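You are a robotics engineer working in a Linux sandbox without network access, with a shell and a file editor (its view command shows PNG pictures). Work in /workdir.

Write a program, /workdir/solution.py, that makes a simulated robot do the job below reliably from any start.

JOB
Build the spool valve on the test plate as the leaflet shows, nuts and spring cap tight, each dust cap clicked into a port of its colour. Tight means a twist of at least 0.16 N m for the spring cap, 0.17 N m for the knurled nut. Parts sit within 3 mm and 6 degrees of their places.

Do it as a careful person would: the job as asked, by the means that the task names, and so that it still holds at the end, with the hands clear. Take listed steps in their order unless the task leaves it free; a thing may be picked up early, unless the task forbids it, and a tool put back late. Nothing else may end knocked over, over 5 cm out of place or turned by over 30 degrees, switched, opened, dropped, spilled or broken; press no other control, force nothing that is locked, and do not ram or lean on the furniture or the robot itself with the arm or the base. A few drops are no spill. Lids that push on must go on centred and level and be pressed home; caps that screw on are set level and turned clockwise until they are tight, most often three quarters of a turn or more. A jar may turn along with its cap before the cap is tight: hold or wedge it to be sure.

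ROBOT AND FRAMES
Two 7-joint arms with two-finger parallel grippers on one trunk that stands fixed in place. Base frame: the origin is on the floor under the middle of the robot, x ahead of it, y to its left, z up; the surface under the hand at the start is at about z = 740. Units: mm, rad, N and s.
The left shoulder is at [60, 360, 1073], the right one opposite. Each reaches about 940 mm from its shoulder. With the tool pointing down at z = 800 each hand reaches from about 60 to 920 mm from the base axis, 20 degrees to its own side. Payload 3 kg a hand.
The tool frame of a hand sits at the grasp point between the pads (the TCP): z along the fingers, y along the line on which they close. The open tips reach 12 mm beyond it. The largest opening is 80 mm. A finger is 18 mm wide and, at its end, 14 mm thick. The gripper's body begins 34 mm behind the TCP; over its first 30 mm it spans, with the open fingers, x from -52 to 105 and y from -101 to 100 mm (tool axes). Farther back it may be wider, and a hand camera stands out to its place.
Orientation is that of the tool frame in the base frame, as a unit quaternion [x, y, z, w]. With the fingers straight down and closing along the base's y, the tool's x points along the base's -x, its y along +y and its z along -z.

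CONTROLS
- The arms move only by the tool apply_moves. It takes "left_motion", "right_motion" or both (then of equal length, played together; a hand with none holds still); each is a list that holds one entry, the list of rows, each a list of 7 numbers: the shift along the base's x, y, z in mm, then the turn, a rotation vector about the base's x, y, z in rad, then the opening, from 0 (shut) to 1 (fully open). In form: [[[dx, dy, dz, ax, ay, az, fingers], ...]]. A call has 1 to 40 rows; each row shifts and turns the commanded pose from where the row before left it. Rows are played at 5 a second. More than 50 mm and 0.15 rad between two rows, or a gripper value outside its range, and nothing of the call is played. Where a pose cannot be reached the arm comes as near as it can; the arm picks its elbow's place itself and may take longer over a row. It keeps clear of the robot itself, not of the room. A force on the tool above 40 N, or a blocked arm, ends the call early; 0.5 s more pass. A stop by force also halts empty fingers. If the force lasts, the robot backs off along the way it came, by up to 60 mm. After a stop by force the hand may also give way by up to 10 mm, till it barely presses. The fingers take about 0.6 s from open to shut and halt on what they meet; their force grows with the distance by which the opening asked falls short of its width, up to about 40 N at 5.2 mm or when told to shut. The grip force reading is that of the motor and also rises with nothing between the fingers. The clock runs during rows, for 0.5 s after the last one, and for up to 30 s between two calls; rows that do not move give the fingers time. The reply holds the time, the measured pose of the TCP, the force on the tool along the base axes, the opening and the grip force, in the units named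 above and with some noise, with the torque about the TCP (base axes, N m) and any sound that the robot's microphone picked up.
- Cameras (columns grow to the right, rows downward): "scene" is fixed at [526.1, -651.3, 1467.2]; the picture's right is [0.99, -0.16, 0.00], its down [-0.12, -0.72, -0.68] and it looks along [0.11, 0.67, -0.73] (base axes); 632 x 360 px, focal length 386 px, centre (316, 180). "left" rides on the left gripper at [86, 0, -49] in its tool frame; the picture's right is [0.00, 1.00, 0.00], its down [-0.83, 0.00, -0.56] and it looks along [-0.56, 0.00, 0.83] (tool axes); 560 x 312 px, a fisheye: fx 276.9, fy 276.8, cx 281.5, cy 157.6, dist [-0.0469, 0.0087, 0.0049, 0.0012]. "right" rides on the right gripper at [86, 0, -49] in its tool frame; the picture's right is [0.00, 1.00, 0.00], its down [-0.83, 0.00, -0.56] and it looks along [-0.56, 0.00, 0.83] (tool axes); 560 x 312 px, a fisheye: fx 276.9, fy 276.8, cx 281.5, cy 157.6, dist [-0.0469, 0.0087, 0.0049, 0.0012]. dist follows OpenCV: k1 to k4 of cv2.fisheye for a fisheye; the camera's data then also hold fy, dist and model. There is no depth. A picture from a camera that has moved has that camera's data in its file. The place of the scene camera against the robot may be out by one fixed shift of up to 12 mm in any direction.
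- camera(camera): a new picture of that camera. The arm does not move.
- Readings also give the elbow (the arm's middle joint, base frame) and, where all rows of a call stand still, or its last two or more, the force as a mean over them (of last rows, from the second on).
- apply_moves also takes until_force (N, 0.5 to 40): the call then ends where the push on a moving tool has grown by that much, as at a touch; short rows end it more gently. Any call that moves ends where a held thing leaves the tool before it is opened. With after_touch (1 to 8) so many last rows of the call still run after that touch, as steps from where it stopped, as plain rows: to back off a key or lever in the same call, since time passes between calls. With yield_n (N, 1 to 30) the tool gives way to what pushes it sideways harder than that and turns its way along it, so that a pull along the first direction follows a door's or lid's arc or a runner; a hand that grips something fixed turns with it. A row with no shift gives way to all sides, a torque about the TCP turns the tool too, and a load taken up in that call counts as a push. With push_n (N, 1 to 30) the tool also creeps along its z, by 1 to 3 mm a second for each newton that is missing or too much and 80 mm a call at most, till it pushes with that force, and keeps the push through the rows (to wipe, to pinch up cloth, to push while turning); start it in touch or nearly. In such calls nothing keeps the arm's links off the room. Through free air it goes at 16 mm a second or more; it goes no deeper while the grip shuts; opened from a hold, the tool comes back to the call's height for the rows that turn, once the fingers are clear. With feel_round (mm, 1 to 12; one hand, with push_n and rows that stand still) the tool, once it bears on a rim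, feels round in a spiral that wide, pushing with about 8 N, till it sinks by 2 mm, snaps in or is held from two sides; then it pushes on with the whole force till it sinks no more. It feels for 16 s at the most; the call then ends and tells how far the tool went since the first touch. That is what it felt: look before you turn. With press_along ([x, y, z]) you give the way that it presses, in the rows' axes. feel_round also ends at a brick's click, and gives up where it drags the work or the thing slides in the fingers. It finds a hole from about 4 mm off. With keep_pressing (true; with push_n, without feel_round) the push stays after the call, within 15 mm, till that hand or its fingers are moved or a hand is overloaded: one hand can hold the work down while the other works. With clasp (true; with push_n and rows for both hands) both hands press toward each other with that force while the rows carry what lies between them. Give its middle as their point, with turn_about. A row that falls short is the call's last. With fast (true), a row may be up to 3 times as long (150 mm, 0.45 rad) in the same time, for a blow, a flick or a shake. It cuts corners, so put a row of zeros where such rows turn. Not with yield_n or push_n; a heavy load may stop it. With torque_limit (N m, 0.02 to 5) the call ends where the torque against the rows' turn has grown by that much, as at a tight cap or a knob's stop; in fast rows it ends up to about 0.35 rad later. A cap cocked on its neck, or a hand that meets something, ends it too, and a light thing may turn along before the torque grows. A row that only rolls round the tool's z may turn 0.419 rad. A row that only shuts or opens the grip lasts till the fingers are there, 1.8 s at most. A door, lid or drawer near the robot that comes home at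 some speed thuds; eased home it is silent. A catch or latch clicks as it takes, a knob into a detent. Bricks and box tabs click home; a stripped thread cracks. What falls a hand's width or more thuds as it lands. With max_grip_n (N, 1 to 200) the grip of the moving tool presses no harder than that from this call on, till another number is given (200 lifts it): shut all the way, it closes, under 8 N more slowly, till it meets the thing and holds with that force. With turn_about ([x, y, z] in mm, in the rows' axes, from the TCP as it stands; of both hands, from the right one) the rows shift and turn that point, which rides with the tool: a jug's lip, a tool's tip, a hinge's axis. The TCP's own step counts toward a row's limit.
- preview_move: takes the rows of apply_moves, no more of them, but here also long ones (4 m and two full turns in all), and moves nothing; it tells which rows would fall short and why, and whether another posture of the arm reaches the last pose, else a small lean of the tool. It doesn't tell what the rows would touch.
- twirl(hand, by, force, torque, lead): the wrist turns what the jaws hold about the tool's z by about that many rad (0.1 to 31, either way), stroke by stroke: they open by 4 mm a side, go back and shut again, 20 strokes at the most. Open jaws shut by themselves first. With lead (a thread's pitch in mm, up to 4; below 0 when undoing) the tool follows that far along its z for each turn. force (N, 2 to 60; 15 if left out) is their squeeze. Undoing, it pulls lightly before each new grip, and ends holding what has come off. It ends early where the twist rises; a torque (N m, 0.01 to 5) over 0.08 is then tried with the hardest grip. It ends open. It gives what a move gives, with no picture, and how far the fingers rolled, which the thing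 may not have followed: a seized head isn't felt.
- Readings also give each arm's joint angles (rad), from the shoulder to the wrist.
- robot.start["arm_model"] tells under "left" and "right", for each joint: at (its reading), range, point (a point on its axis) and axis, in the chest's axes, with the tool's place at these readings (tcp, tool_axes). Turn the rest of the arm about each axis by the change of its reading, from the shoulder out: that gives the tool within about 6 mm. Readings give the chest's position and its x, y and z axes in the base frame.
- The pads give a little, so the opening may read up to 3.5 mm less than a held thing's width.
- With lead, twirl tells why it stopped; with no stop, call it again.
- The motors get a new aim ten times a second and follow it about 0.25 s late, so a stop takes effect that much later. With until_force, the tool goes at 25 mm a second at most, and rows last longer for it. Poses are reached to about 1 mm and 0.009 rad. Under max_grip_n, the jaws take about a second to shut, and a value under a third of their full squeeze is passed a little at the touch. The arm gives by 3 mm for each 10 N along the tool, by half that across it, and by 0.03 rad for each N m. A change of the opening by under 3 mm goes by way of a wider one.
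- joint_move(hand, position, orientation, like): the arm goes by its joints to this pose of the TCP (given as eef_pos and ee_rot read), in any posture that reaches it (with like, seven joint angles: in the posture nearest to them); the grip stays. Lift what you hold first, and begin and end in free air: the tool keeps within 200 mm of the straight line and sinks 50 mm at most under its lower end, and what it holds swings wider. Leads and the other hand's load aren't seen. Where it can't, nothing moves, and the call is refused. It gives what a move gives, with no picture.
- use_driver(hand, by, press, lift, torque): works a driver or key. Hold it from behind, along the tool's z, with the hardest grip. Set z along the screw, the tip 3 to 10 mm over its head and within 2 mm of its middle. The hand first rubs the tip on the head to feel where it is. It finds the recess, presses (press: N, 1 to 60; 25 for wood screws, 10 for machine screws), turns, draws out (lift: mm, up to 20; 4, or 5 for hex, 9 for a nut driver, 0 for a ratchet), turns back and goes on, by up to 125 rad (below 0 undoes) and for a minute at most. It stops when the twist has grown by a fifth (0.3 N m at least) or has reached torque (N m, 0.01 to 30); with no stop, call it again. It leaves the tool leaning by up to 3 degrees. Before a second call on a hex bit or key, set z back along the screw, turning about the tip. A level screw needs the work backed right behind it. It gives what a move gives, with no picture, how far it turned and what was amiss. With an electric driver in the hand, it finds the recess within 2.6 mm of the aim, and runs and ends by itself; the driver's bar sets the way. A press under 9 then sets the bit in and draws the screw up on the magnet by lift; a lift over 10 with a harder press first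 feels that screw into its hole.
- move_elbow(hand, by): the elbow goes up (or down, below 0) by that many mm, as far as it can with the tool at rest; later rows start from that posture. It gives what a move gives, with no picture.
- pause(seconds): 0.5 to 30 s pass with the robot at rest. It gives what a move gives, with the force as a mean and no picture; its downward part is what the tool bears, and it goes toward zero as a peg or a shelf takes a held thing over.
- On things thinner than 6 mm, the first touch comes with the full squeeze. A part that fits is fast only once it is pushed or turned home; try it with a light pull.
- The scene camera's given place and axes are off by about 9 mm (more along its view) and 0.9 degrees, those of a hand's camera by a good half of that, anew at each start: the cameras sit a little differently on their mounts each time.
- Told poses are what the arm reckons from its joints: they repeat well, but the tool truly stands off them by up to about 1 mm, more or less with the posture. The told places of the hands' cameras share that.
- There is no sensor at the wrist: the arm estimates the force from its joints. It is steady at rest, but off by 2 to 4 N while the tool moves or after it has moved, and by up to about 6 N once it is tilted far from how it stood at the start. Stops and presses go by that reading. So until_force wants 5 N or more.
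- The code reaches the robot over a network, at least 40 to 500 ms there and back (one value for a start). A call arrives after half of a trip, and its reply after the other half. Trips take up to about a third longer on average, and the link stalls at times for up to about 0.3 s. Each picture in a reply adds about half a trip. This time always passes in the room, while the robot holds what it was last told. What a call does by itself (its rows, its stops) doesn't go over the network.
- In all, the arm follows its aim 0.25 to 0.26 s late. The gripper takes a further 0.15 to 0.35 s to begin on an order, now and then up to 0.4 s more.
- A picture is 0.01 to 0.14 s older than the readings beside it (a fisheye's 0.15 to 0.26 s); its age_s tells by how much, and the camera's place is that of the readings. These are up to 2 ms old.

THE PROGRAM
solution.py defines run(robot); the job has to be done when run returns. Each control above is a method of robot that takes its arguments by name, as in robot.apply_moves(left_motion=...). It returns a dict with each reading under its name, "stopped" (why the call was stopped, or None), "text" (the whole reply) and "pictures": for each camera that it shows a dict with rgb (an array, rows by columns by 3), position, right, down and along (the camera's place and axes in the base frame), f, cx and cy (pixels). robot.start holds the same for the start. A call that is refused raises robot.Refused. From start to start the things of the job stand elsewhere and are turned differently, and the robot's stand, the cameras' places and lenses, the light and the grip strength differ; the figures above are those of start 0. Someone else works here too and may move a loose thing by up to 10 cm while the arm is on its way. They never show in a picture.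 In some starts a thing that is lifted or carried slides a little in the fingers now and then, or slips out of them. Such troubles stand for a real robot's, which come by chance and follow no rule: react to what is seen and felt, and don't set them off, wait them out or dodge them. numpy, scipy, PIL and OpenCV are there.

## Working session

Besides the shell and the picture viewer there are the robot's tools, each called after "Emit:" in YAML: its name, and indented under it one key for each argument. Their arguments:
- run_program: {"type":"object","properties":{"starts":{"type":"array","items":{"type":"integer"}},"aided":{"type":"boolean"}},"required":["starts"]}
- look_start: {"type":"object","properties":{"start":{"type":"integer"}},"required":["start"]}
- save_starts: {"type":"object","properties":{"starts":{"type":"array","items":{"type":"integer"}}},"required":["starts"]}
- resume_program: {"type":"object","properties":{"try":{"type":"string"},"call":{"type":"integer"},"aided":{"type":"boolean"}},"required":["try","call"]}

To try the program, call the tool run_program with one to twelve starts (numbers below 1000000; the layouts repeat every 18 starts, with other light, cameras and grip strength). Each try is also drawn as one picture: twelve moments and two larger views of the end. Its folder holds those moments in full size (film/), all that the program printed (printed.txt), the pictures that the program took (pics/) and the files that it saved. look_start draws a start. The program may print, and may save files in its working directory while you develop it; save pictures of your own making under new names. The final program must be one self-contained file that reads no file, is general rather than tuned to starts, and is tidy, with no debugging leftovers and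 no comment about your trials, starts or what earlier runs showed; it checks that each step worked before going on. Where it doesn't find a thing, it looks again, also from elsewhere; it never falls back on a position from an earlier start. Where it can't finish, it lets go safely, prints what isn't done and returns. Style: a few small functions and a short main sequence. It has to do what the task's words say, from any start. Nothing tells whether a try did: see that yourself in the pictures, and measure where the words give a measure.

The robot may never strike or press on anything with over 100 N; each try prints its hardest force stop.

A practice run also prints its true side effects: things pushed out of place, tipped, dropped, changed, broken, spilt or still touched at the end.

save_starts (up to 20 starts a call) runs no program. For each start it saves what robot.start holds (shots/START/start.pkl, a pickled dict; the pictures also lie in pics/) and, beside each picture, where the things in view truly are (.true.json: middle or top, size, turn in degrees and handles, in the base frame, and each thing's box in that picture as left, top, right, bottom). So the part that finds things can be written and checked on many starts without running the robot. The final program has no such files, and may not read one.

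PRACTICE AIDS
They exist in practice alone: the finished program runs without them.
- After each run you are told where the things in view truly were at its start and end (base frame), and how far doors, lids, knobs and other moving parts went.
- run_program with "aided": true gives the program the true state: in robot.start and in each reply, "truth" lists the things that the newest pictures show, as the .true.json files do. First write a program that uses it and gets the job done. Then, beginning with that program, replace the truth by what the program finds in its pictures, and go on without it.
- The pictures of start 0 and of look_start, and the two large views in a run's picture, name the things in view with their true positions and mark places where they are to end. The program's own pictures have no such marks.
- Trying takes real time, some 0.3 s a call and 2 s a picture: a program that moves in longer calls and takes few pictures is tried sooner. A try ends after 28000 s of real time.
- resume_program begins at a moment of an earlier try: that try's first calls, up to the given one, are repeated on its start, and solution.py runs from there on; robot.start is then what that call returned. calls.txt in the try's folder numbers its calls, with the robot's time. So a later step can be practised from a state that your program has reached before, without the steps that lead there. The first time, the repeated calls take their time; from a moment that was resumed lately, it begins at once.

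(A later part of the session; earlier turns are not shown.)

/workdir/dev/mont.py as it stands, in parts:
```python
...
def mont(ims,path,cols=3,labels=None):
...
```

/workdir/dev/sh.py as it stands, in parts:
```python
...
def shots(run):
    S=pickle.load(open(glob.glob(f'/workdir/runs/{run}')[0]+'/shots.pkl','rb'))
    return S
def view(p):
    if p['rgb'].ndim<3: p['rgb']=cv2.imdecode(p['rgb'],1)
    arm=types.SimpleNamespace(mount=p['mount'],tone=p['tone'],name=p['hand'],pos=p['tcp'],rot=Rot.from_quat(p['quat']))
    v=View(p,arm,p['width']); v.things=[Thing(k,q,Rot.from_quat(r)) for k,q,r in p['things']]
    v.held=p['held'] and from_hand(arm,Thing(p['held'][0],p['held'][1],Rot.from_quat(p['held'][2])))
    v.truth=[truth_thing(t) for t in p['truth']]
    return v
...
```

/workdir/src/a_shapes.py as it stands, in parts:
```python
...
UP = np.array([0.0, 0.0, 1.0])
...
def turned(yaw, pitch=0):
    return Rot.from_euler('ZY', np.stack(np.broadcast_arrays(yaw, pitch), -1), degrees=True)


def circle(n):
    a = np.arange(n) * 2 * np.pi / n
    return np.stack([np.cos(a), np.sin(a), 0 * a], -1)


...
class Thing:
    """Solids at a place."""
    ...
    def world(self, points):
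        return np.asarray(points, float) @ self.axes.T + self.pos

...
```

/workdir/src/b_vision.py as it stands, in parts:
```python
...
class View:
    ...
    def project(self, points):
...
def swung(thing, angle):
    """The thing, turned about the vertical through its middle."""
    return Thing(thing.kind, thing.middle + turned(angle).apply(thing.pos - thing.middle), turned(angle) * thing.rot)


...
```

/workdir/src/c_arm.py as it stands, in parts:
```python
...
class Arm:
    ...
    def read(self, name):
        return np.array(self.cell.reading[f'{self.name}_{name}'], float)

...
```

```bash
cd /workdir && cat src/e_plan.py src/f_handle.py
```

```text
# ---------------------------------------------------------------- planning

# Where each part ends on the plate; the heights of its foot as it meets what takes it, and as it comes to rest.
Step = namedtuple('Step', 'kind place meets lands')
STEPS = [Step('body', (0, 0, 0), 20, 0), Step('nut', (0, -STUD_Y, 10), 20, 17), Step('nut', (0, STUD_Y, 10), 20, 17),
         Step('sleeve', (0, 0, 0), 78, 2), Step('spool', (0, 0, 0), 88, 0), Step('seat', (0, 0, 93.5), 100, 93.5),
         Step('spring', (0, 0, 105), 112, 105), Step('cap', (0, 0, 68.5), 131, 74)]
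STEPS += [Step(colour, (PORT_X, y, -9), 0, -8) for colour, y in PORTS]
COLOURED, THREADED = ('red', 'yellow', 'green'), ('nut', 'cap')
STROKE = 23

Move = namedtuple('Move', 'cost arm part grasp goal release', defaults=(None, None))


def placed(step, plate):
    return Thing(step.kind, plate.world(step.place), plate.rot)


def upright_grasps(part):
    """Ways to hold an upright part by its top, each as a cost and the poses that give that hold."""
    yaws = [np.arange(0, 360, 7.5)] if part.solids[0].round else part.yaw + np.array([[0], [90], [180], [270]])
    asides = (0, 3, -3) if part.width < 21 else (0,)
    for group, pitch, aside in itertools.product(yaws, (0, 15, 25, 33, -15, -28, -45), asides):
        height = KINDS[part.kind].grip - 12 + 12 * np.cos(np.radians(pitch)) + 9 * abs(np.sin(np.radians(pitch)))
        yield (abs(pitch) / 30 + abs(aside) / 4 + 2 * bool(pitch and part.kind not in COLOURED),
               [Pose(part.pos + turned(yaw).apply([aside, 0, height]), yaw, pitch) for yaw in group])


def fallen_grasps(part, askew):
    """Ways to hold a part that is not upright: across its width, or else askew."""
    main, (x, y, z) = part.solids[0], part.axes[:, 2]
    across = np.degrees(np.arctan2(y, x)) if main.round else part.yaw
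    yaws = across + np.arange(0, 360, 15 if askew else 180 if main.round else 90)[:, None]
    yaws = [np.arange(0, 360, 15)] if z < -0.995 and main.round else yaws
    line = part.world(main.mid + np.outer(np.arange(0.5 - main.half[2], main.half[2]), UP))
    anchors = [part.world(main.mid)] + [part.world(UP * z) for z in (14, part.height - 28, part.height - 14) if part.height > 60]
    pitches = (0, 25, -25) if askew else (0, 25, -25, 37, -53)
    for group, pitch, anchor, side, depth in itertools.product(yaws, pitches, anchors, (0, 6.5, -6.5), (0, 4, 8, 11)):
        poses = [Pose(anchor - turned(yaw, 180 - pitch).apply([side, 0, depth]), yaw, pitch) for yaw in group]
        on_pads = (np.abs(poses[0].rot.inv().apply(line - poses[0].pos) - [0, 0, 2]) < [8.5, 99, 9.5]).all(1).sum()
        if on_pads >= 4 and (askew or squarely(in_hand(poses[0], part))):
            yield abs(pitch) / 30 + 8 / on_pads + np.linalg.norm(poses[0].pos - anchors[0]) / 15, poses


def release_pose(held, goal, yaw):
    """The pose at this yaw in which the held thing is where the goal is."""
    (x, _, z), (goal_x, _, goal_z) = held.axes[:, 2], turned(-yaw).apply(goal.axes[:, 2])
    pose = Pose(goal.pos, yaw, wrap(180 + np.degrees(np.arctan2(x, z) - np.arctan2(goal_x, goal_z))))
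    return pose.shifted(-pose.rot.apply(held.pos))


def best_pose(arm, poses, opening, things, inside=()):
    """The pose that is easiest for the arm and has most room, as (cost, pose). The things inside may be close."""
    best = np.inf, None
    for effort, pose in sorted(((arm.effort(pose), pose) for pose in poses), key=lambda pair: pair[0]):
        if effort >= best[0]:
            break
        gaps = arm.gaps(pose, opening, [*inside, *things])
        if gaps.min() > 1.2:
            cost = effort + np.sum(np.maximum(0, 8 / gaps[1 + len(inside):] - 0.3))
            best = (cost, pose) if cost < best[0] else best
    return best


def holds(cell, part, things, askew=False):
    """The moves, so far without a goal, by which an arm can take the part; after failures, other ones get a turn."""
    moves = []
    for extra, poses in upright_grasps(part) if part.upright else fallen_grasps(part, askew):
        opening = opening_for(in_hand(poses[0], part))
        for arm in cell.arms:
            cost, grasp = best_pose(arm, poses, opening, without(things, part), [part])
            if grasp:
                moves.append(Move(cost + extra + RNG.uniform(0, cell.failures), arm, part, grasp))
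    return sorted(moves, key=lambda move: move.cost)


def complete(moves, goal, things, yaws=np.arange(0, 360, 15)):
    """The best of these moves to bring the part to the goal, or None."""
    best = None
    for move in moves:
        if best and move.cost >= best.cost:
            break
        held = in_hand(move.grasp, move.part)
        x, y, z = np.cross(UP, goal.axes[:, 2]) if goal.solids[0].round else goal.axes @ held.axes[1]
        turns = np.degrees(np.arctan2(-x, y)) + np.array([0, 180]) if turns_matter(goal) else yaws
        if not squarely(held) or abs(z) > 0.1 or not any(-56 < release_pose(held, goal, t).pitch < 46 for t in turns[:2]):
            continue
        slack = UP * (4 if goal.upright else 7)
        poses = [release_pose(held, goal, yaw).shifted(slack) for yaw in turns]
        cost, pose = best_pose(move.arm, [p for p in poses if -56 < p.pitch < 46], opening_for(held), without(things, move.part))
        if pose and not (best and best.cost <= move.cost + cost):
            best = move._replace(cost=move.cost + cost, goal=goal, release=pose.shifted(-slack))
    return best


def plan_step(cell, step, parts, things):
    """The best move that brings one of these parts straight to the step's place, or None."""
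    moves = sorted((move for part in parts if part.kind == step.kind and part.upright for move in holds(cell, part, things)
                    if move.grasp.pitch == 0 or step.kind not in THREADED), key=lambda move: move.cost)
    if step.kind == 'nut':
        return complete(moves, placed(step, cell.plate), things, nut_pose(step, cell.plate).yaw + np.array([0, 10, 20]))
    return complete(moves, placed(step, cell.plate), things)


def nut_pose(step, plate):
    """The middle of the hand's strokes on a nut: the hand stands out from the body."""
    return Pose(plate.world(step.place) + UP * KINDS['nut'].grip, plate.yaw + np.sign(step.place[1]) * 90, 0)


def in_the_way(cell, step, part):
    """Whether a loose part lies on the plate, or where the hand swings during this step."""
    middle = nut_pose(step, cell.plate)
    swing = [middle._replace(yaw=middle.yaw + turn) for turn in range(-STROKE, STROKE + 1, 7) if step.kind == 'nut']
    return (ground(part.skin(), [cell.plate]).max() > TABLE + 20
            or any(cell.arms[0].gaps(pose, 36, [part])[1] < 7 for pose in swing))


def free_spots(plate, things, room):
    """Places on the table with room all round, those before the plate first."""
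    spots = plate.world([[x, y, -25] for x in range(-330, 30, 30) for y in range(-420, 421, 30) if np.hypot(x, y) > 195])
    spots = spots[(spots[:, 0] > 390) & (np.abs(spots[:, 1]) < 400)]
    gaps = np.min([thing.distance(spots + UP * 10) for thing in things], axis=0)
    costs = np.linalg.norm(spots - plate.world([-200, 0, 0]), axis=1) + 5 * np.maximum(0, room + 60 - gaps)
    return [spots[k] for k in np.argsort(costs) if gaps[k] > room]


def plan_aside(cell, moves, step):
    """A move to a free place: upright and ready for the step if that can be, else handy to be stood up, else as it is."""
    part = moves[0].part
    things = without(cell.things, part)
    later = things + [placed(s, cell.plate) for s in STEPS[:STEPS.index(step)]]
    spots = free_spots(cell.plate, things, 35 + part.extent * (1 if part.kind == 'body' else 0.3))
    standing = [complete(moves, Thing(part.kind, spot, cell.plate.rot), things) for spot in spots[:25]]
    for _, move in sorted((move.cost + rank / 8, move) for rank, move in enumerate(standing) if move):
        if plan_step(cell, step, [move.goal], later):
            return move
    for spot, yaw in itertools.product([] if part.upright else spots[:12], (135, -135, 180)):
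        rot = turned(yaw, 90)
        goal = Thing(part.kind, spot + UP * part.width / 2 - rot.apply(UP * part.height / 2), rot)
        move = complete(moves, goal, things)
        if move and complete(holds(cell, goal, things), Thing(part.kind, spot, turned(yaw)), things):
            return move
    for move, spot in itertools.product([] if part.upright else moves, spots[:12]):
        shift = spot - [*part.middle[:2], part.skin()[:, 2].min()]
        if best_pose(move.arm, [move.grasp.shifted(shift + UP * 4)], 80, things)[1]:
            return move._replace(goal=Thing(part.kind, part.pos + shift, part.rot), release=move.grasp.shifted(shift))
    return None


def plan_room(cell, part, step):
    """A move that puts the part, or a neighbour that is in the way, where it is easier to take; or None."""
    things = cell.things
    neighbours = sorted(without(cell.loose, part), key=lambda other: other.distance(part.middle))
    for other in [part] + neighbours[:4]:
        things = without(things, other)
        if holds(cell, part, things) or holds(cell, part, things, askew=True):
            moves = holds(cell, other, cell.things) or holds(cell, other, cell.things, askew=True)
            return plan_aside(cell, moves, step if other is part else last_step(other.kind)) if moves else None
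    return None


def plan_shove(cell, part):
    """A move that pushes a lying part along its length, with shut fingers, till it can be taken; or None."""
    others = without(cell.things, part)
    for length, way in itertools.product((40, 80, 120, 160), part.axes[:, 2] * [[1, 1, 0], [-1, -1, 0]]):
        path = [Thing(part.kind, part.pos + way * far, part.rot) for far in range(0, length + 1, 20)]
        free = all(thing.distance(each.skin()).min() > -2.5 for thing in others for each in path)
        if np.linalg.norm(way) < 0.8 or not free or not holds(cell, path[-1], others):
            continue
        behind, heading = part.middle - way * (part.height / 2 + 19) + 7 * UP, np.degrees(np.arctan2(way[1], way[0]))
        for pitch, arm, turn in itertools.product((0, 25, -25, -45), cell.arms, (90, -90)):
            poses = [Pose(behind + way * far, heading + turn, pitch) for far in np.linspace(0, length + 5, 12)]
            if all(best_pose(arm, [pose], 0, others)[1] for pose in poses):
                return Move(0, arm, part, poses[0], path[-1], poses[-1])
    return None


def last_step(kind):
    return [step for step in STEPS if step.kind == kind][-1]


def awkward_part(cell, steps):
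    """The first part that will be in the way, or cannot go straight to its place in its turn; and its step."""
    parts, built = list(cell.loose), []
    for step in steps:
        move = plan_step(cell, step, parts, cell.fixed + built + parts)
        for part in parts:
            if not (move and part is move.part) and in_the_way(cell, step, part):
                return part, step if part.kind == step.kind else last_step(part.kind)
        if move:
            parts.remove(move.part)
        elif any(part.kind == step.kind for part in parts):
            return next(part for part in parts if part.kind == step.kind), step
        built.append(placed(step, cell.plate))
    return None


# ---------------------------------------------------------------- taking and setting down

def follow(grasp, before, after):
    """The grasp, moved along with the part."""
    turn = wrap(after.yaw - before.yaw)
    return Pose(after.middle + turned(turn).apply(grasp.pos - before.middle), grasp.yaw + turn, grasp.pitch)


def pick(cell, move):
    """Look at the part from close by and take hold of it."""
    arm, part, others = move.arm, move.part, without(cell.things, move.part)
    cell.use(arm)
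    arm.grip(opening_for(in_hand(move.grasp, part)))
    arm.travel(move.grasp.shifted(UP * 80))
    views = [arm.look()]
    expected = Thing(part.kind, part.pos + UP * (arm.plate.pos[2] - 25 - TABLE), part.rot)
    seen = sighting(expected, views, others, [2, 2, 0])
    if not seen:
        views = views_of(cell, part.middle, arm)
        seen = sighting(expected, views, others, [2, 2, 0])
        arm.travel(move.grasp.shifted(UP * 80))
    if not seen:
        cell.loose.remove(part)
        raise Trouble(f'the {part.kind} is not where it was')
    cell.compare('above', seen)  #dev
    over = follow(move.grasp, part, seen).shifted(UP * 40)
    arm.move(over)
    arm.settle(over)
    if arm.descend(40, 7, step=4):
        cell.loose.remove(part)
        arm.rise(80)
        raise Trouble(f'the fingers met something at the {part.kind}')
    views.append(arm.look())
    seen, _ = fit(seen, views, motions([0.7, 0.7, 0.5], [0, 0, 2 * turns_matter(seen)]), others)
    cell.compare('close', seen)  #dev
    arm.settle(follow(move.grasp, part, seen))
    arm.grip(0)
    cell.loose.remove(part)
    arm.held = in_hand(arm, seen)
    trace('shut', arm.held.pos, arm.read('grip_width'), arm.read('finger_force'))  #dev
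    if not arm.holding():
        raise Trouble(f'the fingers did not shut on the {part.kind}')


def check_hold(arm, view):
    """See that the part is still in the fingers, and how far it has slid down or aside in them."""
    part, axes = from_hand(arm, arm.held), arm.rot.as_matrix()
    if not arm.holding():
        raise Trouble(f'the {part.kind} has slipped')
    shifts = np.array([axes[:, 1] * y - UP * drop for y in np.linspace(-1.5, 1.5, 7) for drop in np.linspace(0, 12, 25)])
    slide = shifts[np.argmax(edge_score(part, [view], arm.cell.things, 1)(shifts) + 0.015 * shifts[:, 2])] * UP
    part = Thing(part.kind, part.pos + slide * (slide[2] < -1.2), part.rot)
    part, edges = fit(part, [view], motions([0, 0.5, 0], [0, 0, 0.3 * (part.kind == 'body')], axes), arm.cell.things)
    arm.held = in_hand(arm, part)
    arm.cell.compare('hold', part, 'slide', slide[2], 'held', arm.held.pos, 'edges', edges, 'colour', showing(part, [view], []))  #dev


def hover(arm, goal, yaw, height):
    """Bring the held part exactly over the goal."""
    for _ in range(4):
        now = from_hand(arm, arm.held)
        miss = goal.pos + UP * height - now.pos
        turn = 0 if goal.solids[0].round else wrap(2 * (goal.yaw - now.yaw)) / 2
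        if np.linalg.norm(miss * [1, 1, 0.3]) < 0.4 and abs(turn) < 0.2:
            break
        pose = release_pose(arm.held, goal, arm.pose.yaw + turn if turn else yaw)
        arm.move(pose.shifted(UP * height), step=20)


def let_go(arm):
    arm.grip(opening_for(arm.held))
    arm.cell.call('pause', seconds=0.5)
    arm.held = None


def put_aside(cell, move):
    """Carry the held part to a free place on the table and set it down."""
    arm, goal = move.arm, move.goal
    arm.carry(move.release.shifted(UP * 9))
    arm.settle(move.release.shifted(UP * 9))
    if not arm.holding():
        raise Trouble(f'the {goal.kind} has slipped')
    arm.descend(min(12, arm.gaps(arm.pose, 0, [])[0] - 2), 6, step=1.2)
    let_go(arm)
    cell.loose.append(goal)
    arm.rise(60)
    if not move.part.upright:
        examine(cell, goal)


def shove(cell, move):
    """Push the part along, and see where it has got to."""
    arm = move.arm
    cell.use(arm)
    arm.grip(0)
    arm.travel(move.grasp.shifted(UP * 40))
    arm.settle(move.grasp.shifted(UP * 40))
    if not arm.descend(40, 7, step=4):
        arm.play(arm.rows([move.release], step=5), until_force=12)
    cell.loose[cell.loose.index(move.part)] = move.goal
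    arm.rise(60)
    examine(cell, move.goal)


def aim_at(cell, arm, step, view):
    """Where the step's place is as this picture shows it."""
    on_plate = step.kind == 'body' or any(step.place[:2])
    mark = arm.plate if on_plate else placed(STEPS[0], arm.plate)
    others = [t for t in cell.things if t.kind != mark.kind] + [from_hand(arm, arm.held)]
    seen, edges = fit(mark, [view], motions([0.8, 0.8, 0], [0, 0, 0.3 * on_plate]), others)
    trace('mark', mark.kind, seen.pos - mark.pos, seen.yaw - mark.yaw, edges)  #dev
    return placed(step, seen)


def lower_into(arm, step, goal):
    """Lower the held part till it rests in its place; where it bears too early, feel for the way in."""
    def too_high():
        return from_hand(arm, arm.held).pos[2] - goal.pos[2] - (step.lands - step.place[2])

    play, enclosed = min(3, (step.meets - step.lands) / 2), False
    for force in (8, 8, 15, 15):
        arm.descend(too_high() + 4, force)
        trace('foot', too_high())  #dev
        if not arm.holding():
            raise Trouble(f'the {step.kind} has slipped')
        if too_high() < play + 4 * enclosed:
            return
        enclosed = bool(arm.play([[0] * 7] * 3, push_n=8, feel_round=3, press_along=[0, 0, -1]))
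    raise Trouble(f'the {step.kind} does not go in')


def insert(cell, move, step):
    """Carry the held part to its place on the plate and put it in; gives that place."""
    arm, clear = move.arm, step.meets - step.place[2] + 6
    past_body = cell.plate.rot.apply([0, 0.55 * step.place[1], 0]) * (step.kind == 'nut')
    cell.clicked = False
    arm.carry(move.release.shifted(UP * (clear + 8) + past_body))
    view = arm.look()
    check_hold(arm, view)
    goal = aim_at(cell, arm, step, view)
    hover(arm, goal, move.release.yaw, clear)
    lower_into(arm, step, goal)
    return goal


# ---------------------------------------------------------------- making fast

def screw_nut(arm, step, goal):
    """Run the nut down its stud in short strokes, as the body leaves no room for more, till it is tight."""
    middle = nut_pose(step, arm.plate)._replace(pos=goal.pos + UP * KINDS['nut'].grip)
    first, last = np.clip([STROKE, -STROKE], -172 - arm.roll(middle), 172 - arm.roll(middle))
    half, opening = np.radians(first - last) / 2, opening_for(arm.held)
    loose = opening / 80
    stroke = [[0] * 7] + [[0] * 5 + [-half, 0]] * 2 + [[0] * 6 + [loose]] + [[0] * 5 + [half, loose]] * 2
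    twist = min(0.33, 0.0095 * float(arm.read('finger_force')))
    arm.play([[0] * 5 + [np.radians(wrap(middle.yaw + last - arm.pose.yaw)) / 6, 0]] * 6)
    let_go(arm)
    if QUICK: return  #dev
    for turns in (7, 1, 1, 1):
        arm.grip(opening, force=20)
        for _ in range(int(np.ceil(turns * np.pi / half / 6))):
            arm.settle(middle._replace(yaw=middle.yaw + first))
            arm.play(stroke * 6)
        arm.play([[0] * 5 + [-0.03, loose]] * 3)
        arm.grip(0)
        stopped = arm.play([[0] * 5 + [-0.03, 0]] * int(half / 0.015 - 3), torque_limit=twist)
        arm.grip(opening)
        if stopped and 'torque' in stopped:
            return
    raise Trouble('the nut does not get tight')


def screw_cap(arm):
    for _ in range(4):
        text = arm.cell.call('twirl', hand=arm.name, by=12, force=15, lead=1.5, torque=0.3)['text']
        arm.opening, arm.held = float(arm.read('grip_width')), None
        if 'torque asked' in text:
            return
    raise Trouble('the spring cap does not get tight')


def press_home(arm):
    """Push the dust cap down till it has clicked."""
    for force in (20, 30):
        arm.descend(6, force, step=1)
        if arm.cell.clicked:
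            return let_go(arm)
    raise Trouble(f'the {arm.held.kind} dust cap does not click in')


def make_fast(arm, step, goal):
    if step.kind == 'nut':
        screw_nut(arm, step, goal)
    elif step.kind == 'cap':
        screw_cap(arm)
    elif step.kind in COLOURED:
        press_home(arm)
    else:
        let_go(arm)
    arm.rise(70)


def in_place(cell, step, views, height):
    """The step's part, if the pictures show it at its place with its foot no higher than that; else None."""
    plate = views[0].arm.plate
    seen = sighting(Thing(step.kind, plate.world([*step.place[:2], height]), plate.rot), views, cell.things, [1, 1, 2])
    if QUICK and step.kind == 'nut': height = 17  #dev
    if seen:
        x, y, z = plate.local(seen.pos) - step.place
        if np.hypot(x, y) < 3 and -5 < z < height - step.place[2] + 3.5:
            return seen
    return None


def confirm(cell, arm, step):
    """See the part at its place, from where the hand is or else from all round."""
    part, height = placed(step, cell.plate), step.place[2]
    if not in_place(cell, step, [arm.look()], height) and not in_place(cell, step, views_of(cell, part.middle), height):
        raise Trouble(f'the {step.kind} does not sit in its place')
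```

```bash
cd /workdir && cat src/g_job.py; cat dev/build.py; cat dev/x3.py; cat dev/devhead.py 2>/dev/null | head -120
```

```text
# ---------------------------------------------------------------- the job

def empty_hands(cell, step):
    """Set down on the table what a hand still holds; what is fast stays where it is."""
    for arm in cell.arms:
        if arm.held and not arm.lift():
            let_go(arm)
        elif arm.held:
            move = plan_aside(cell, [Move(0, arm, from_hand(arm, arm.held), arm.pose)], step)
            if not move:
                raise Trouble(f'there is no room for the {arm.held.kind}')
            put_aside(cell, move)


def make_room(cell, steps):
    """Move the parts that could not go straight to their places when their turn comes."""
    for _ in range(10):
        awkward = awkward_part(cell, steps)
        if not awkward:
            return
        if move := plan_room(cell, *awkward):
            trace('ASIDE', describe(move))  #dev
            pick(cell, move)
            put_aside(cell, move)
        elif move := plan_shove(cell, awkward[0]):
            trace('ASIDE', describe(move), 'SHOVE')  #dev
            shove(cell, move)
        else:
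            cell.loose.remove(awkward[0])
            raise Trouble(f'there is no way to take the {awkward[0].kind}')
        take_stock(cell)


def assemble(cell, step):
    """Put one part in, make it fast and see that it sits in its place."""
    move = step.kind not in cell.missing and plan_step(cell, step, cell.loose, cell.things)
    if not move:
        raise Trouble(f'the {step.kind} is not to be had')
    trace('STEP', describe(move))  #dev
    pick(cell, move)
    make_fast(move.arm, step, insert(cell, move, step))
    confirm(cell, move.arm, step)


def finish_in_place(cell, step):
    """After a mishap the part may already be in its place: if so, make it fast there. Gives whether it was."""
    goal = placed(step, cell.plate)
    there = [part for part in cell.loose if part.kind == step.kind and goal.distance(part.middle) < 6]
    cell.loose = [part for part in cell.loose if part not in there]
    part = step.kind in cell.missing and in_place(cell, step, views_of(cell, goal.middle), step.lands)
    if not part:
        cell.loose += there
        return False
    trace('INPLACE', part.kind, part.pos)  #dev
    if step.kind in THREADED + COLOURED:
        move = plan_step(cell, step, [part], cell.things)
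        if not move:
            raise Trouble(f'there is no way to take the {step.kind}')
        cell.loose.append(part)
        pick(cell, move._replace(grasp=move.release.shifted(part.pos - goal.pos)))
        make_fast(move.arm, step, placed(step, move.arm.plate))
        confirm(cell, move.arm, step)
    return True


def persist(cell, steps):
    """Do the first of these steps; after a mishap, take stock and try again."""
    for failures in range(10):
        cell.failures = failures
        try:
            if failures or steps == STEPS:
                empty_hands(cell, steps[0])
                take_stock(cell)
                if finish_in_place(cell, steps[0]):
                    return
                make_room(cell, steps)
            return assemble(cell, steps[0])
        except Trouble as trouble:
            print(f'Mishap: {trouble}.')
            trace('TROUBLE', trouble)  #dev
            for arm in cell.arms: arm.look()  #dev
    raise Trouble(f'the {steps[0].kind} could not be put in')


def run(robot):
    cell, steps = Cell(robot), list(STEPS)
    try:
        survey(cell)
        while steps:
            persist(cell, steps)
            cell.fixed.append(placed(steps.pop(0), cell.plate))
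            cell.compare('placed', cell.fixed[-1])  #dev
        print('The valve is built.')
    except Trouble as trouble:
        print(f'Stopped, as {trouble}. Not done: {", ".join(step.kind for step in steps)}.')
        with contextlib.suppress(Trouble):
            empty_hands(cell, steps[0])
    with contextlib.suppress(Trouble):
        cell.use(None)
import sys,glob
src=''.join(open(f).read() for f in sorted(glob.glob('/workdir/src/*.py')))
if 'final' in sys.argv: src=''.join(l for l in src.splitlines(True) if not l.rstrip().endswith('#dev'))
else: src+='\n'+''.join(open(f).read() for f in sys.argv[1:] if f!='quick')+open('/workdir/dev/devhead.py').read()+('QUICK=True\n' if 'quick' in sys.argv else '')
open('/workdir/solution.py','w').write(src); compile(src,'solution.py','exec'); print(src.count('\n'),'lines')
import os
DROP = dict(left=None, done=Counter(), rng=np.random.default_rng(os.getpid()))
CHANCE = dict(body=0.35, nut=0.3, sleeve=0.5, spool=0.8, seat=0.4, spring=0.6, cap=0.7, red=0.25, yellow=0.25, green=0.25)
_play, _assemble = Arm.play, assemble
def play(self, rows, **options):
    if self.held and DROP['left'] is not None and self.opening == 0 and 'max_grip_n' not in options:
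        if 'until_force' in options and rows[0][2] < 0: DROP['left'] = int(DROP['rng'].integers(0, 2))
        if len(rows) > DROP['left']:
            rows = [list(r) for r in rows[:DROP['left'] + 2]]
            for r in rows[-2:]: r[6] = opening_for(self.held) / 80
            DROP['left'] = None
            _play(self, rows); self.cell.call('pause', seconds=1.0); self.grip(0); trace('DROPPED', self.held.kind, from_hand(self, self.held).pos)
            return 'dropped'
        DROP['left'] -= len(rows)
    return _play(self, rows, **options)
def assemble(cell, step):
    DROP['left'] = None
    if DROP['done'][step] == 0 and DROP['rng'].random() < CHANCE[step.kind]: DROP['left'] = int(DROP['rng'].integers(7, 42))
    DROP['done'][step] += 1
    try: return _assemble(cell, step)
    finally: DROP['left'] = None
Arm.play = play
import pickle, time
np.set_printoptions(precision=2, suppress=True, linewidth=200)
LOG = open('log.txt', 'w', buffering=1)
NAMES={'valve body':'body','bronze sleeve':'sleeve','passed spool':'spool','spring seat':'seat','coil spring':'spring','spring cap':'cap','knurled nut':'nut','red dust cap':'red','yellow dust cap':'yellow','green dust cap':'green','plug holder':'holder','leaflet':'leaflet'}
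JOINTS = open('joints.txt', 'w', buffering=1)
T0 = time.time(); QUICK = False
STATE = dict(t=0, n=0, truth=[], shots=[])
def fmt(a): return f'{float(a):.2f}' if isinstance(a, (float, np.floating)) else str(a)
def trace(*a): print(f"{STATE['t']:.0f}s/{time.time()-T0:.0f}/{time.process_time():.0f} #{STATE['n']}", *map(fmt, a), file=LOG)
def _logcall(cell, control, arguments):
    r = cell.reading; STATE['t'] = r['t']; STATE['n'] += 1
    print(STATE['n'], control, *[f"{a.name[0]} {a.pos.round()} y{a.pose.yaw:.0f} p{a.pose.pitch:.0f} el {a.read('elbow').round()} q {a.read('joint angles')}" for a in cell.arms], file=JOINTS)
    extra = [l for l in r['text'].split('\n') if l and not l.startswith(('t:', 'left_', 'right_', 'chest', 'stops so far', 'left joints', 'right joints'))]
    opts = {k: v for k, v in arguments.items() if 'motion' not in k and k not in ('seconds', 'max_grip_n')}
    if extra or (opts and opts != {'until_force': 7}):
        h = arguments.get('hand') or ('left' if 'left_motion' in arguments else 'right')
        trace('  >', control if control != 'apply_moves' else '', opts, h[0], np.array(r[h + '_eef_pos']), 'F', r[h + '_ft_force'], 'T', r[h + '_torque'][2], 'w', r[h + '_grip_width'], [e.split('; the commanded')[0].replace('the force on the tool changed by as much as was asked','FORCE')[:260] for e in extra])
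def _record(cell, arm, r):
    STATE['n'] += 1; p = dict(r['pictures'][arm.name]); truth = r.get('truth') or []
    p.update(hand=arm.name, tcp=arm.pos, quat=arm.read('ee_rot'), width=float(arm.read('grip_width')), mount=arm.mount.copy(), tone=arm.tone, truth=truth, t=STATE['t'],
             things=[(t.kind, t.pos, t.rot.as_quat()) for t in cell.things], held=arm.held and (arm.held.kind, arm.held.pos, arm.held.rot.as_quat()), plate=arm.plate and (arm.plate.pos, arm.plate.yaw))
    p['rgb'] = cv2.imencode('.png', p['rgb'])[1]; STATE['shots'].append(p)
    for t in truth: STATE['truth'] = [q for q in STATE['truth'] if q['name'] != t['name'] or (NAMES[t['name']] in ('nut', 'yellow') and np.linalg.norm(np.subtract(q['centre'], t['centre'])) > 3)] + [t]
def _compare(cell, tag, thing, *more):
    T = [t for t in STATE['truth'] if NAMES[t['name']] == thing.kind]; note = ''
    if T and thing.kind != 'leaflet':
        t = min(T[::-1], key=lambda t: np.linalg.norm(t['centre'] - thing.middle)); note = f"err {thing.middle - t['centre']} tilt {t['tilt']} yaw {t['yaw']}"
    trace(f"[{len(STATE['shots']) - 1}]", tag, thing.kind, thing.pos, f'yaw {thing.yaw:.1f} tilt {np.degrees(np.arccos(np.clip(thing.axes[2, 2], -1, 1))):.1f}', note, *more)
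Cell.logcall, Cell.record, Cell.compare = _logcall, _record, _compare
def describe(m): return f"{m.part.kind} {m.part.pos} up {m.part.upright} {m.arm.name} y{wrap(m.grasp.yaw):.0f} p{m.grasp.pitch:.0f} > y{wrap(m.release.yaw):.0f} p{m.release.pitch:.0f} at {m.goal.pos} cost {m.cost:.1f}"
_run = run
def run(robot):
    try: _run(robot)
    except Exception:
        import traceback; traceback.print_exc(file=LOG); print('CRASH')
    finally: import resource; trace('end', resource.getrusage(0).ru_maxrss // 1024, 'MB'); pickle.dump(STATE['shots'], open('shots.pkl', 'wb'))
def detail(*a): pass
```

```bash
cd /workdir && OMP_NUM_THREADS=1 python3 dev/rc.py '023_start34*' | cut -c1-220 | tail -80
```

```text
== 023_start34 7 placed 2805s/3832/432 #1552 end 390 MB 
  310 drop nut@-166,-87,-16:
  435 drop sleeve@-2,-0,78: INPLACE
  636 drop spool@36,162,-16: [80 spool@40,178,-25 t0]
  781  left arm  9  the held thing left the tool: [97 spool@22,156,-25 t0]
  988 drop seat@-20,81,63: [118 seat@-25,74,16 t151/26 e7] aside seat 25>25 [123 seat@-213,5,-25 t0]
  1316 drop cap@-164,-173,-16: [148 cap@-260,-585,-3 t90] aside cap -53>37 [cap NOTHING]
  1611  cap is not to be had:
  1751  cap is not to be had:
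  1902  cap is not to be had:
  2051  cap is not to be had:
  2199  cap is not to be had:
  2349  cap is not to be had:
  2497  cap is not to be had:
  2645  cap is not to be had:
  2790  cap is not to be had:
```

```bash
cd /workdir && awk -F's/' '$1>=1290 && $1<=1760' runs/023_start34/log.txt | grep -v joint_move | cut -c1-260; ls runs/023_start34
```

```text
1299s/1984/207 #711 [133] close cap [ 455.15 -351.13  740.04] yaw -167.3 tilt 0.0 err [ 0.15 -1.13 -0.96] tilt 0 yaw -20.0
1305s/1995/207 #716 shut [-0.7  -0.36 62.47] 43.8 28.9
1307s/1997/207 #717   >  {'until_force': 15} r [ 454.8 -351.4  811.5] F [-0.3, -1.2, 0.0] T -0.39 w 43.80 []
1316s/2011/209 #720 DROPPED cap [ 537.9  -203.76  748.83]
1316s/2011/209 #720 TROUBLE the right arm did not get to [701. -31. 972.]: dropped
1378s/2116/211 #760 [145] found red [ 676.63 -190.04  740.  ] yaw 26.7 tilt 0.0 err [ 0.63 -1.04  0.  ] tilt 0 yaw -67.0 1.11 True False
1378s/2118/212 #760 [145] found green [ 618.65 -460.78  740.  ] yaw 51.4 tilt 0.0 err [ 0.65 -0.78  0.  ] tilt 0 yaw 103.0 1.09 True False
1378s/2120/213 #760 [145] found yellow [ 834.61 -272.3   740.  ] yaw 29.7 tilt 0.0 err [ 0.61 -1.3   0.  ] tilt 0 yaw -79.0 1.04 True False
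1378s/2122/214 #760 [145] found yellow [ 834.68 -201.29  740.  ] yaw -0.0 tilt 0.0 err [ 0.68 -1.29  0.  ] tilt 0 yaw 36.0 1.05 True False
1378s/2126/217 #760 [145] found cap [ 456.23 -565.65  761.5 ] yaw -79.7 tilt 90.0 err [-11.67  14.9   -0.5 ] tilt 89 yaw 93.0 0.52 False True
1412s/2178/222 #774 [148] examined cap [ 441.89 -616.04  761.5 ] yaw 3.0 tilt 90.0 err [ 1.85 -0.27 -0.5 ] tilt 89 yaw 93.0 score 0.47 next [(np.float64(0.44), np.float64(0.0), -176), (np.float64(0.43), np.float64(0.0), -177)]
1412s/2180/224 #774 ASIDE cap [ 441.89 -616.04  761.5 ] up False right y3 p-53 > y105 p37 at [491.22 -31.06 740.11] cost 2.8
1431s/2207/224 #780    sighting cap [-0.7   0.41  0.  ] edges 0.37 colour 0.99
1431s/2207/224 #780 [149] above cap [ 441.2  -615.64  761.43] yaw 2.8 tilt 90.0 err [ 1.16 -0.   -0.57] tilt 89 yaw 93.0
1442s/2223/224 #788 [150] close cap [ 441.15 -615.69  761.77] yaw 2.8 tilt 90.0 err [ 1.11 -0.05 -0.23] tilt 89 yaw 93.0
1449s/2233/224 #793 shut [24.36 -0.1  35.5 ] 42.7 29.4
1451s/2236/224 #794   >  {'until_force': 15} r [ 484.4 -613.3  773.4] F [1.4, -1.2, 0.4] T -0.33 w 42.70 []
1468s/2274/226 #800   >  {'until_force': 6} r [491.7 -33.5 784.9] F [-1.5, -1.0, 0.4] T -0.33 w 42.70 ['stopped in row 8 (right hand): FORCE']
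1502s/2330/228 #819 examined nothing cap [491.22 -31.06 774.11]
1560s/2418/229 #853 [163] found red [ 676.75 -189.97  740.  ] yaw 99.3 tilt 0.0 err [ 0.75 -0.97  0.  ] tilt 0 yaw -67.0 1.11 True False
1560s/2419/230 #853 [163] found green [ 618.6  -460.64  740.  ] yaw -24.6 tilt 0.0 err [ 0.6  -0.64  0.  ] tilt 0 yaw 103.0 1.09 True False
1560s/2420/231 #853 [163] found yellow [ 834.71 -272.16  740.  ] yaw -101.0 tilt 0.0 err [ 0.71 -1.16  0.  ] tilt 0 yaw -79.0 1.06 True False
1560s/2421/232 #853 [163] found yellow [ 834.74 -201.24  740.  ] yaw -173.5 tilt 0.0 err [ 0.74 -1.24  0.  ] tilt 0 yaw 36.0 1.05 True False
1611s/2487/236 #884 [173] found red [ 676.88 -190.05  740.  ] yaw -4.0 tilt 0.0 err [ 0.88 -1.05  0.  ] tilt 0 yaw -67.0 1.11 True False
1611s/2488/237 #884 [173] found green [ 618.9 -460.8  740. ] yaw 144.6 tilt 0.0 err [ 0.9 -0.8  0. ] tilt 0 yaw 103.0 1.11 True False
1611s/2490/238 #884 [173] found yellow [ 834.93 -272.15  740.  ] yaw -3.4 tilt 0.0 err [ 0.93 -1.15  0.  ] tilt 0 yaw -79.0 1.07 True False
1611s/2491/240 #884 [173] found yellow [ 834.94 -201.17  740.  ] yaw 33.7 tilt 0.0 err [ 0.94 -1.17  0.  ] tilt 0 yaw 36.0 1.04 True False
1611s/2498/246 #884 TROUBLE the cap is not to be had
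1670s/2567/248 #919 [185] found red [ 676.66 -189.94  740.  ] yaw -116.7 tilt 0.0 err [ 0.66 -0.94  0.  ] tilt 0 yaw -67.0 1.12 True False
1670s/2569/249 #919 [185] found green [ 618.63 -460.66  740.  ] yaw -177.5 tilt 0.0 err [ 0.63 -0.66  0.  ] tilt 0 yaw 103.0 1.09 True False
1670s/2570/250 #919 [185] found yellow [ 834.59 -271.99  740.  ] yaw 94.5 tilt 0.0 err [ 0.59 -0.99  0.  ] tilt 0 yaw -79.0 1.06 True False
1670s/2571/250 #919 [185] found yellow [ 834.72 -201.13  740.  ] yaw 7.3 tilt 0.0 err [ 0.72 -1.13  0.  ] tilt 0 yaw 36.0 1.05 True False
1719s/2624/254 #950 [195] found red [ 676.89 -189.96  740.  ] yaw 94.6 tilt 0.0 err [ 0.89 -0.96  0.  ] tilt 0 yaw -67.0 1.11 True False
1719s/2626/255 #950 [195] found green [ 618.82 -460.7   740.  ] yaw -88.3 tilt 0.0 err [ 0.82 -0.7   0.  ] tilt 0 yaw 103.0 1.11 True False
1719s/2627/257 #950 [195] found yellow [ 834.84 -272.03  740.  ] yaw 99.9 tilt 0.0 err [ 0.84 -1.03  0.  ] tilt 0 yaw -79.0 1.06 True False
1719s/2629/258 #950 [195] found yellow [ 834.91 -201.15  740.  ] yaw 86.5 tilt 0.0 err [ 0.91 -1.15  0.  ] tilt 0 yaw 36.0 1.05 True False
1751s/2656/262 #964    sighting cap [ 1.63  0.38 -0.25] edges 0.19 colour 0.02
1751s/2662/266 #964 TROUBLE the cap is not to be had
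calls.txt
film
film.png
joints.txt
log.txt
pics
printed.txt
shots.pkl
solution.py
```

```bash
cd /workdir && OMP_NUM_THREADS=1 python3 dev/sh.py -t 023_start34 146 147 148 151 152 153; cat dev/sh.py
```

```text
import sys,glob,pickle
exec(open('/workdir/dev/off.py').read())
for f in ('c_arm',): exec(open(f'/workdir/src/{f}.py').read())
def shots(run):
    S=pickle.load(open(glob.glob(f'/workdir/runs/{run}')[0]+'/shots.pkl','rb'))
    return S
def view(p):
    if p['rgb'].ndim<3: p['rgb']=cv2.imdecode(p['rgb'],1)
    arm=types.SimpleNamespace(mount=p['mount'],tone=p['tone'],name=p['hand'],pos=p['tcp'],rot=Rot.from_quat(p['quat']))
    v=View(p,arm,p['width']); v.things=[Thing(k,q,Rot.from_quat(r)) for k,q,r in p['things']]
    v.held=p['held'] and from_hand(arm,Thing(p['held'][0],p['held'][1],Rot.from_quat(p['held'][2])))
    v.truth=[truth_thing(t) for t in p['truth']]
    return v
if __name__=='__main__':
    ims=[];L=[];run=None
    for a in sys.argv[1:]:
        if '_' in a: run=a; S=shots(a)
        elif a[0]!='-':
            v=view(S[int(a)]); ims.append(draw(v,(([v.held] if v.held else [])+v.things*('-t' in sys.argv)) if '-d' in sys.argv else [])); L.append(run+' '+a)
    mont(ims,'/workdir/dev/sh.png',3,L)
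```

View /workdir/dev/sh.png

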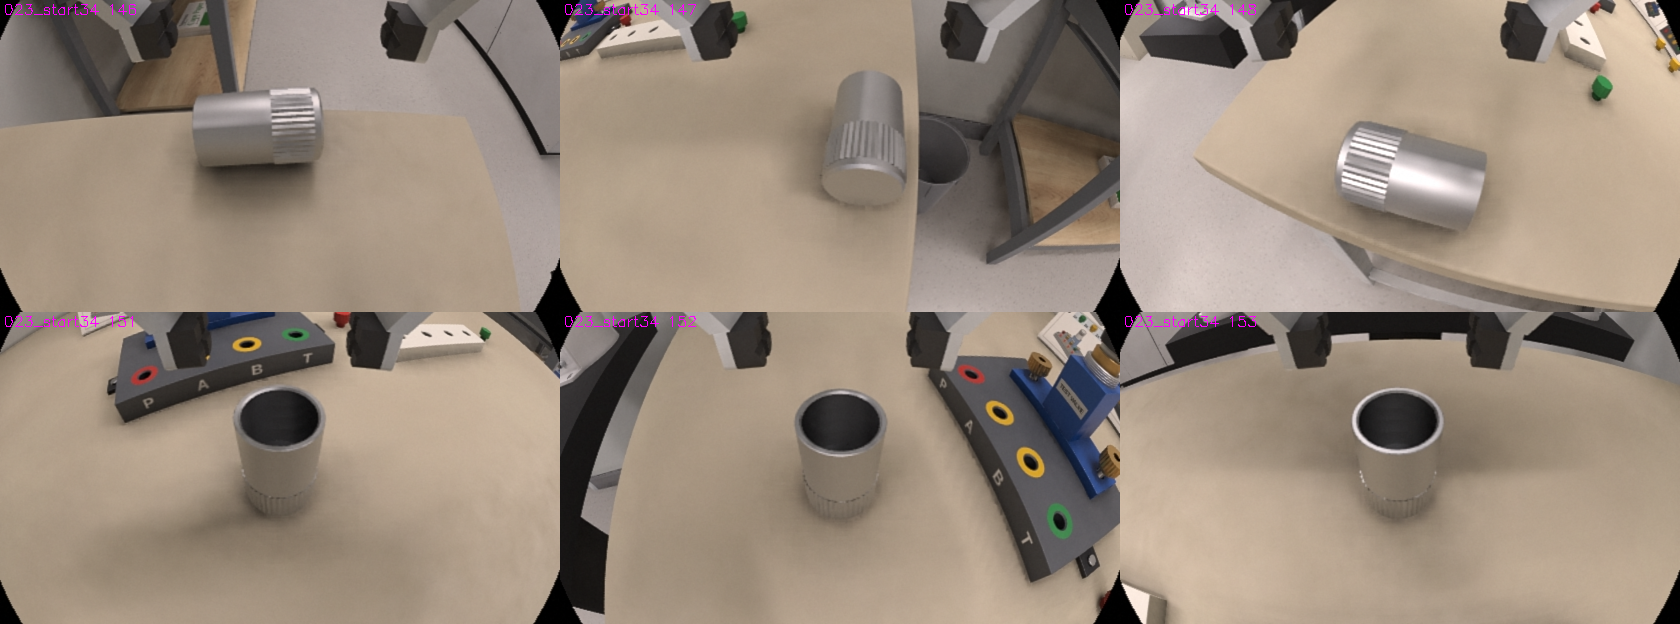

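```bash
cd /workdir && cat dev/off.py | head -60; cat dev/o8.py; cat dev/tmp.py
```

```text
import sys,time; sys.path.insert(0,'/workdir/dev')
exec(open('/workdir/src/a_shapes.py').read()); exec(open('/workdir/src/b_vision.py').read())
def trace(*a): pass
def detail(*a): trace(*a)
from data import *; from data import survey as survey0; from mont import mont
import types,os
np.set_printoptions(precision=2, suppress=True, linewidth=170)
NAMES={'valve body':'body','bronze sleeve':'sleeve','passed spool':'spool','spring seat':'seat','coil spring':'spring','spring cap':'cap','knurled nut':'nut','red dust cap':'red','yellow dust cap':'yellow','green dust cap':'green','plug holder':'holder','leaflet':'leaflet'}
PL={s:np.array([round(x[6]/50)*50+.5,round((x[7]+30)/50)*50-30,765.]) for (s,h),x in pickle.load(open('/workdir/dev/cal18.pkl','rb')).items()}
def mkview(p,arm):
    arm.pos=np.array(p['tcp']); arm.rot=Rot.from_quat(p['quat']); return View(p,arm,p['width'])
def table_tone(views):
    G=np.stack(np.meshgrid(np.arange(380,800,10.),np.arange(-450,420,10.),[740.]),-1).reshape(1,-1,3)
    return np.median(np.vstack([sample(v.tones,v.project(G))[v.within(v.project(G))] for v in views]),0)
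def load(s,cal=True):
    S,T=survey0(s); arms={h:types.SimpleNamespace(mount=np.zeros(6),name=h) for h in ('left','right')}
    V=[mkview(p,arms[p['hand']]) for p in S]
    for a in arms.values(): a.tone=table_tone([v for v in V if v.arm is a])
    if cal:
        C=pickle.load(open('/workdir/dev/offcal.pkl','rb'))
        for v in V: v.mount(C[s,v.arm.name])
    return V,T
def truth_thing(t):
    k=NAMES[t['name']]; c=np.array(t['centre'])
    if k=='leaflet': return Thing(k,c+turned(t['yaw']+90).apply([-96.5,0,-132]),turned(t['yaw']+90,36))
    return Thing(k,c-UP*t['size'][2]/2,turned(t['yaw']+90))
def draw(v,things):
    im=v.picture['rgb'].copy()
    for t in things:
        for p in v.project(t.outline(v.eye)[0]):
            if v.within(p): im[int(round(p[1])),int(round(p[0]))]=(255,0,255)
    return im[::-1,::-1]
import re
exec(open('/workdir/dev/sh.py').read().split("if __name__")[0]); exec(open('/workdir/src/d_cell.py').read())
def cases(pat):
    for d in sorted(glob.glob(f'/workdir/runs/{pat}')):
        for l in open(d+'/log.txt'):
            if m:=re.search(r'\[(\d+)\] examined (\w+) \[(.*?)\].*\] tilt (\d+) yaw',l): yield d.split('/')[-1],int(m[1]),m[2],np.array(m[3].split(),float),int(m[4])
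def job(c):
    global trace
    run,n,kind,pos,tilt=c; S=shots(run); V=[view(p) for p in S[n-2:n+1]]; t0=time.time()
    th=V[-1].things; part=min([t for t in th if t.kind==kind],key=lambda t:np.linalg.norm(t.pos-pos)); known=without(th,part)
    O=[]; trace=lambda *a:O.append(a)
    F=find(kind,V,known,free_masks(V,known,True),around(part.middle,45),True)
    T=[t for p in S[n-2:n+1] for t in p['truth'] if NAMES[t['name']]==kind]; tr=min(T,key=lambda t:np.linalg.norm(t['centre']-part.middle))
    tl=lambda t:np.degrees(np.arccos(t.axes[2,2].clip(-1,1)))
    if not F: return f'{run} {n} {kind} NONE tilt {tilt}',True
    s,t=F[0]; e=np.linalg.norm(t.middle-tr['centre']); dt=abs(tl(t)-tilt); dt=min(dt,abs(180-tl(t)-tilt)) if kind in('sleeve','spring') else dt
    rival=[(s2,round(tl(t2)),round(wrap(t2.yaw-t.yaw))) for s2,t2 in F if t2.axes[:,2]@t.axes[:,2]<.97 and (kind not in('sleeve','spring') or t2.axes[:,2]@t.axes[:,2]>-.97)][:1]
    return f'{run[4:]} {n} {kind} true {tilt} est {tl(t):.0f} err {e:.1f} score {s:.2f} '+''.join(f'rival {s-r[0]:.2f} t{r[1]} dy{r[2]}' for r in rival)+f' {time.time()-t0:.0f}s', e>3 or dt>4 or tilt%90>2 or bool(rival and s-rival[0][0]<.03)
if __name__=='__main__':
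  from multiprocessing import Pool
  n=0
  with Pool(2) as P:
    for o,odd in P.imap(job,[c for c in cases(sys.argv[1]) if len(sys.argv)<3 or c[2] in sys.argv[2:]]):
        n+=1
        if odd: print(o,flush=True)
  print(n,'cases')
import sys; sys.argv=['x']
exec(open('/workdir/dev/sh.py').read().split("if __name__")[0]); exec(open('/workdir/src/d_cell.py').read())
for run,a,b,k in (('022_start2',89,99,100),('018_start6',46,56,66)):
    S=shots(run); V=[view(S[i]) for i in range(a,b)]
    T=[t for s in S[a:b] for t in s['truth'] if 'spool' in t['name']][0]; print(run,T)
    TH=view(S[k]).things
    for i,v in enumerate(V):
        f=min(S[:10],key=lambda s:np.linalg.norm(s['tcp']-S[a+i]['tcp'])); f['tone']=v.arm.tone; v.compare(view(f),[t for t in TH if t.kind in('seat','spring')])
    known=[t for t in TH if t.kind not in ('spool','seat','spring')] 
    m=free_masks(V,known,True)
    for rest in rests('spool'):
        print(rest,[(round(float(s),2),*t.middle.round().tolist(),round(t.yaw)) for s,t in guesses('spool',rest,V,m,known,known[0].pos[:2]+BENCH)][:3])
    for s,t in find('spool',V,known,m,known[0].pos[:2]+BENCH)[:5]: print('  F',round(s,2),t.middle,round(t.yaw),np.degrees(np.arccos(t.axes[2,2])).round())
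```

```bash
cd /workdir && cat > dev/t1.py <<'E'
import sys; sys.argv=['x']
src=open('/workdir/dev/sh.py').read().split("if __name__")[0]; exec(src)
S=shots('023_start34')
ims=[]
for k in (146,147,148,149,151,152):
    v=view(S[k])
    t=[t for t in v.truth if t.kind=='cap'][0]
    if k<150: t=Thing('cap',[441.15,-615.69,761.77],turned(2.8,90)); t=swung(t,180)
    im=v.picture['rgb'].copy(); c=v.project(t.middle).astype(int)
    z=3
    im=cv2.resize(im,None,fx=z,fy=z,interpolation=cv2.INTER_CUBIC)
    for zz,r in ((0,21.5),(40,21.5),(62,21.5),(68,19)):
        for p in v.project(t.world(circle(24)*r+UP*zz)): cv2.circle(im,tuple(((p+0.5)*z-0.5).round().astype(int)),1,(255,0,0),-1)
    im=np.pad(im,((300,300),(300,300),(0,0)))
    x,y=c*z+300
    ims.append(im[y-250:y+250,x-280:x+280])
    print(k,t.pos,t.axes[:,2])
mont(ims,'/workdir/dev/sh.png',3,[str(i) for i in range(6)])
E
OMP_NUM_THREADS=1 python3 dev/t1.py
```

```text
146 [ 509.07 -612.37  761.77] [-1.   -0.05  0.  ]
147 [ 509.07 -612.37  761.77] [-1.   -0.05  0.  ]
148 [ 509.07 -612.37  761.77] [-1.   -0.05  0.  ]
149 [ 509.07 -612.37  761.77] [-1.   -0.05  0.  ]
151 [492.  -32.  740.5] [ 0. -0.  1.]
152 [492.  -32.  740.5] [ 0. -0.  1.]
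```

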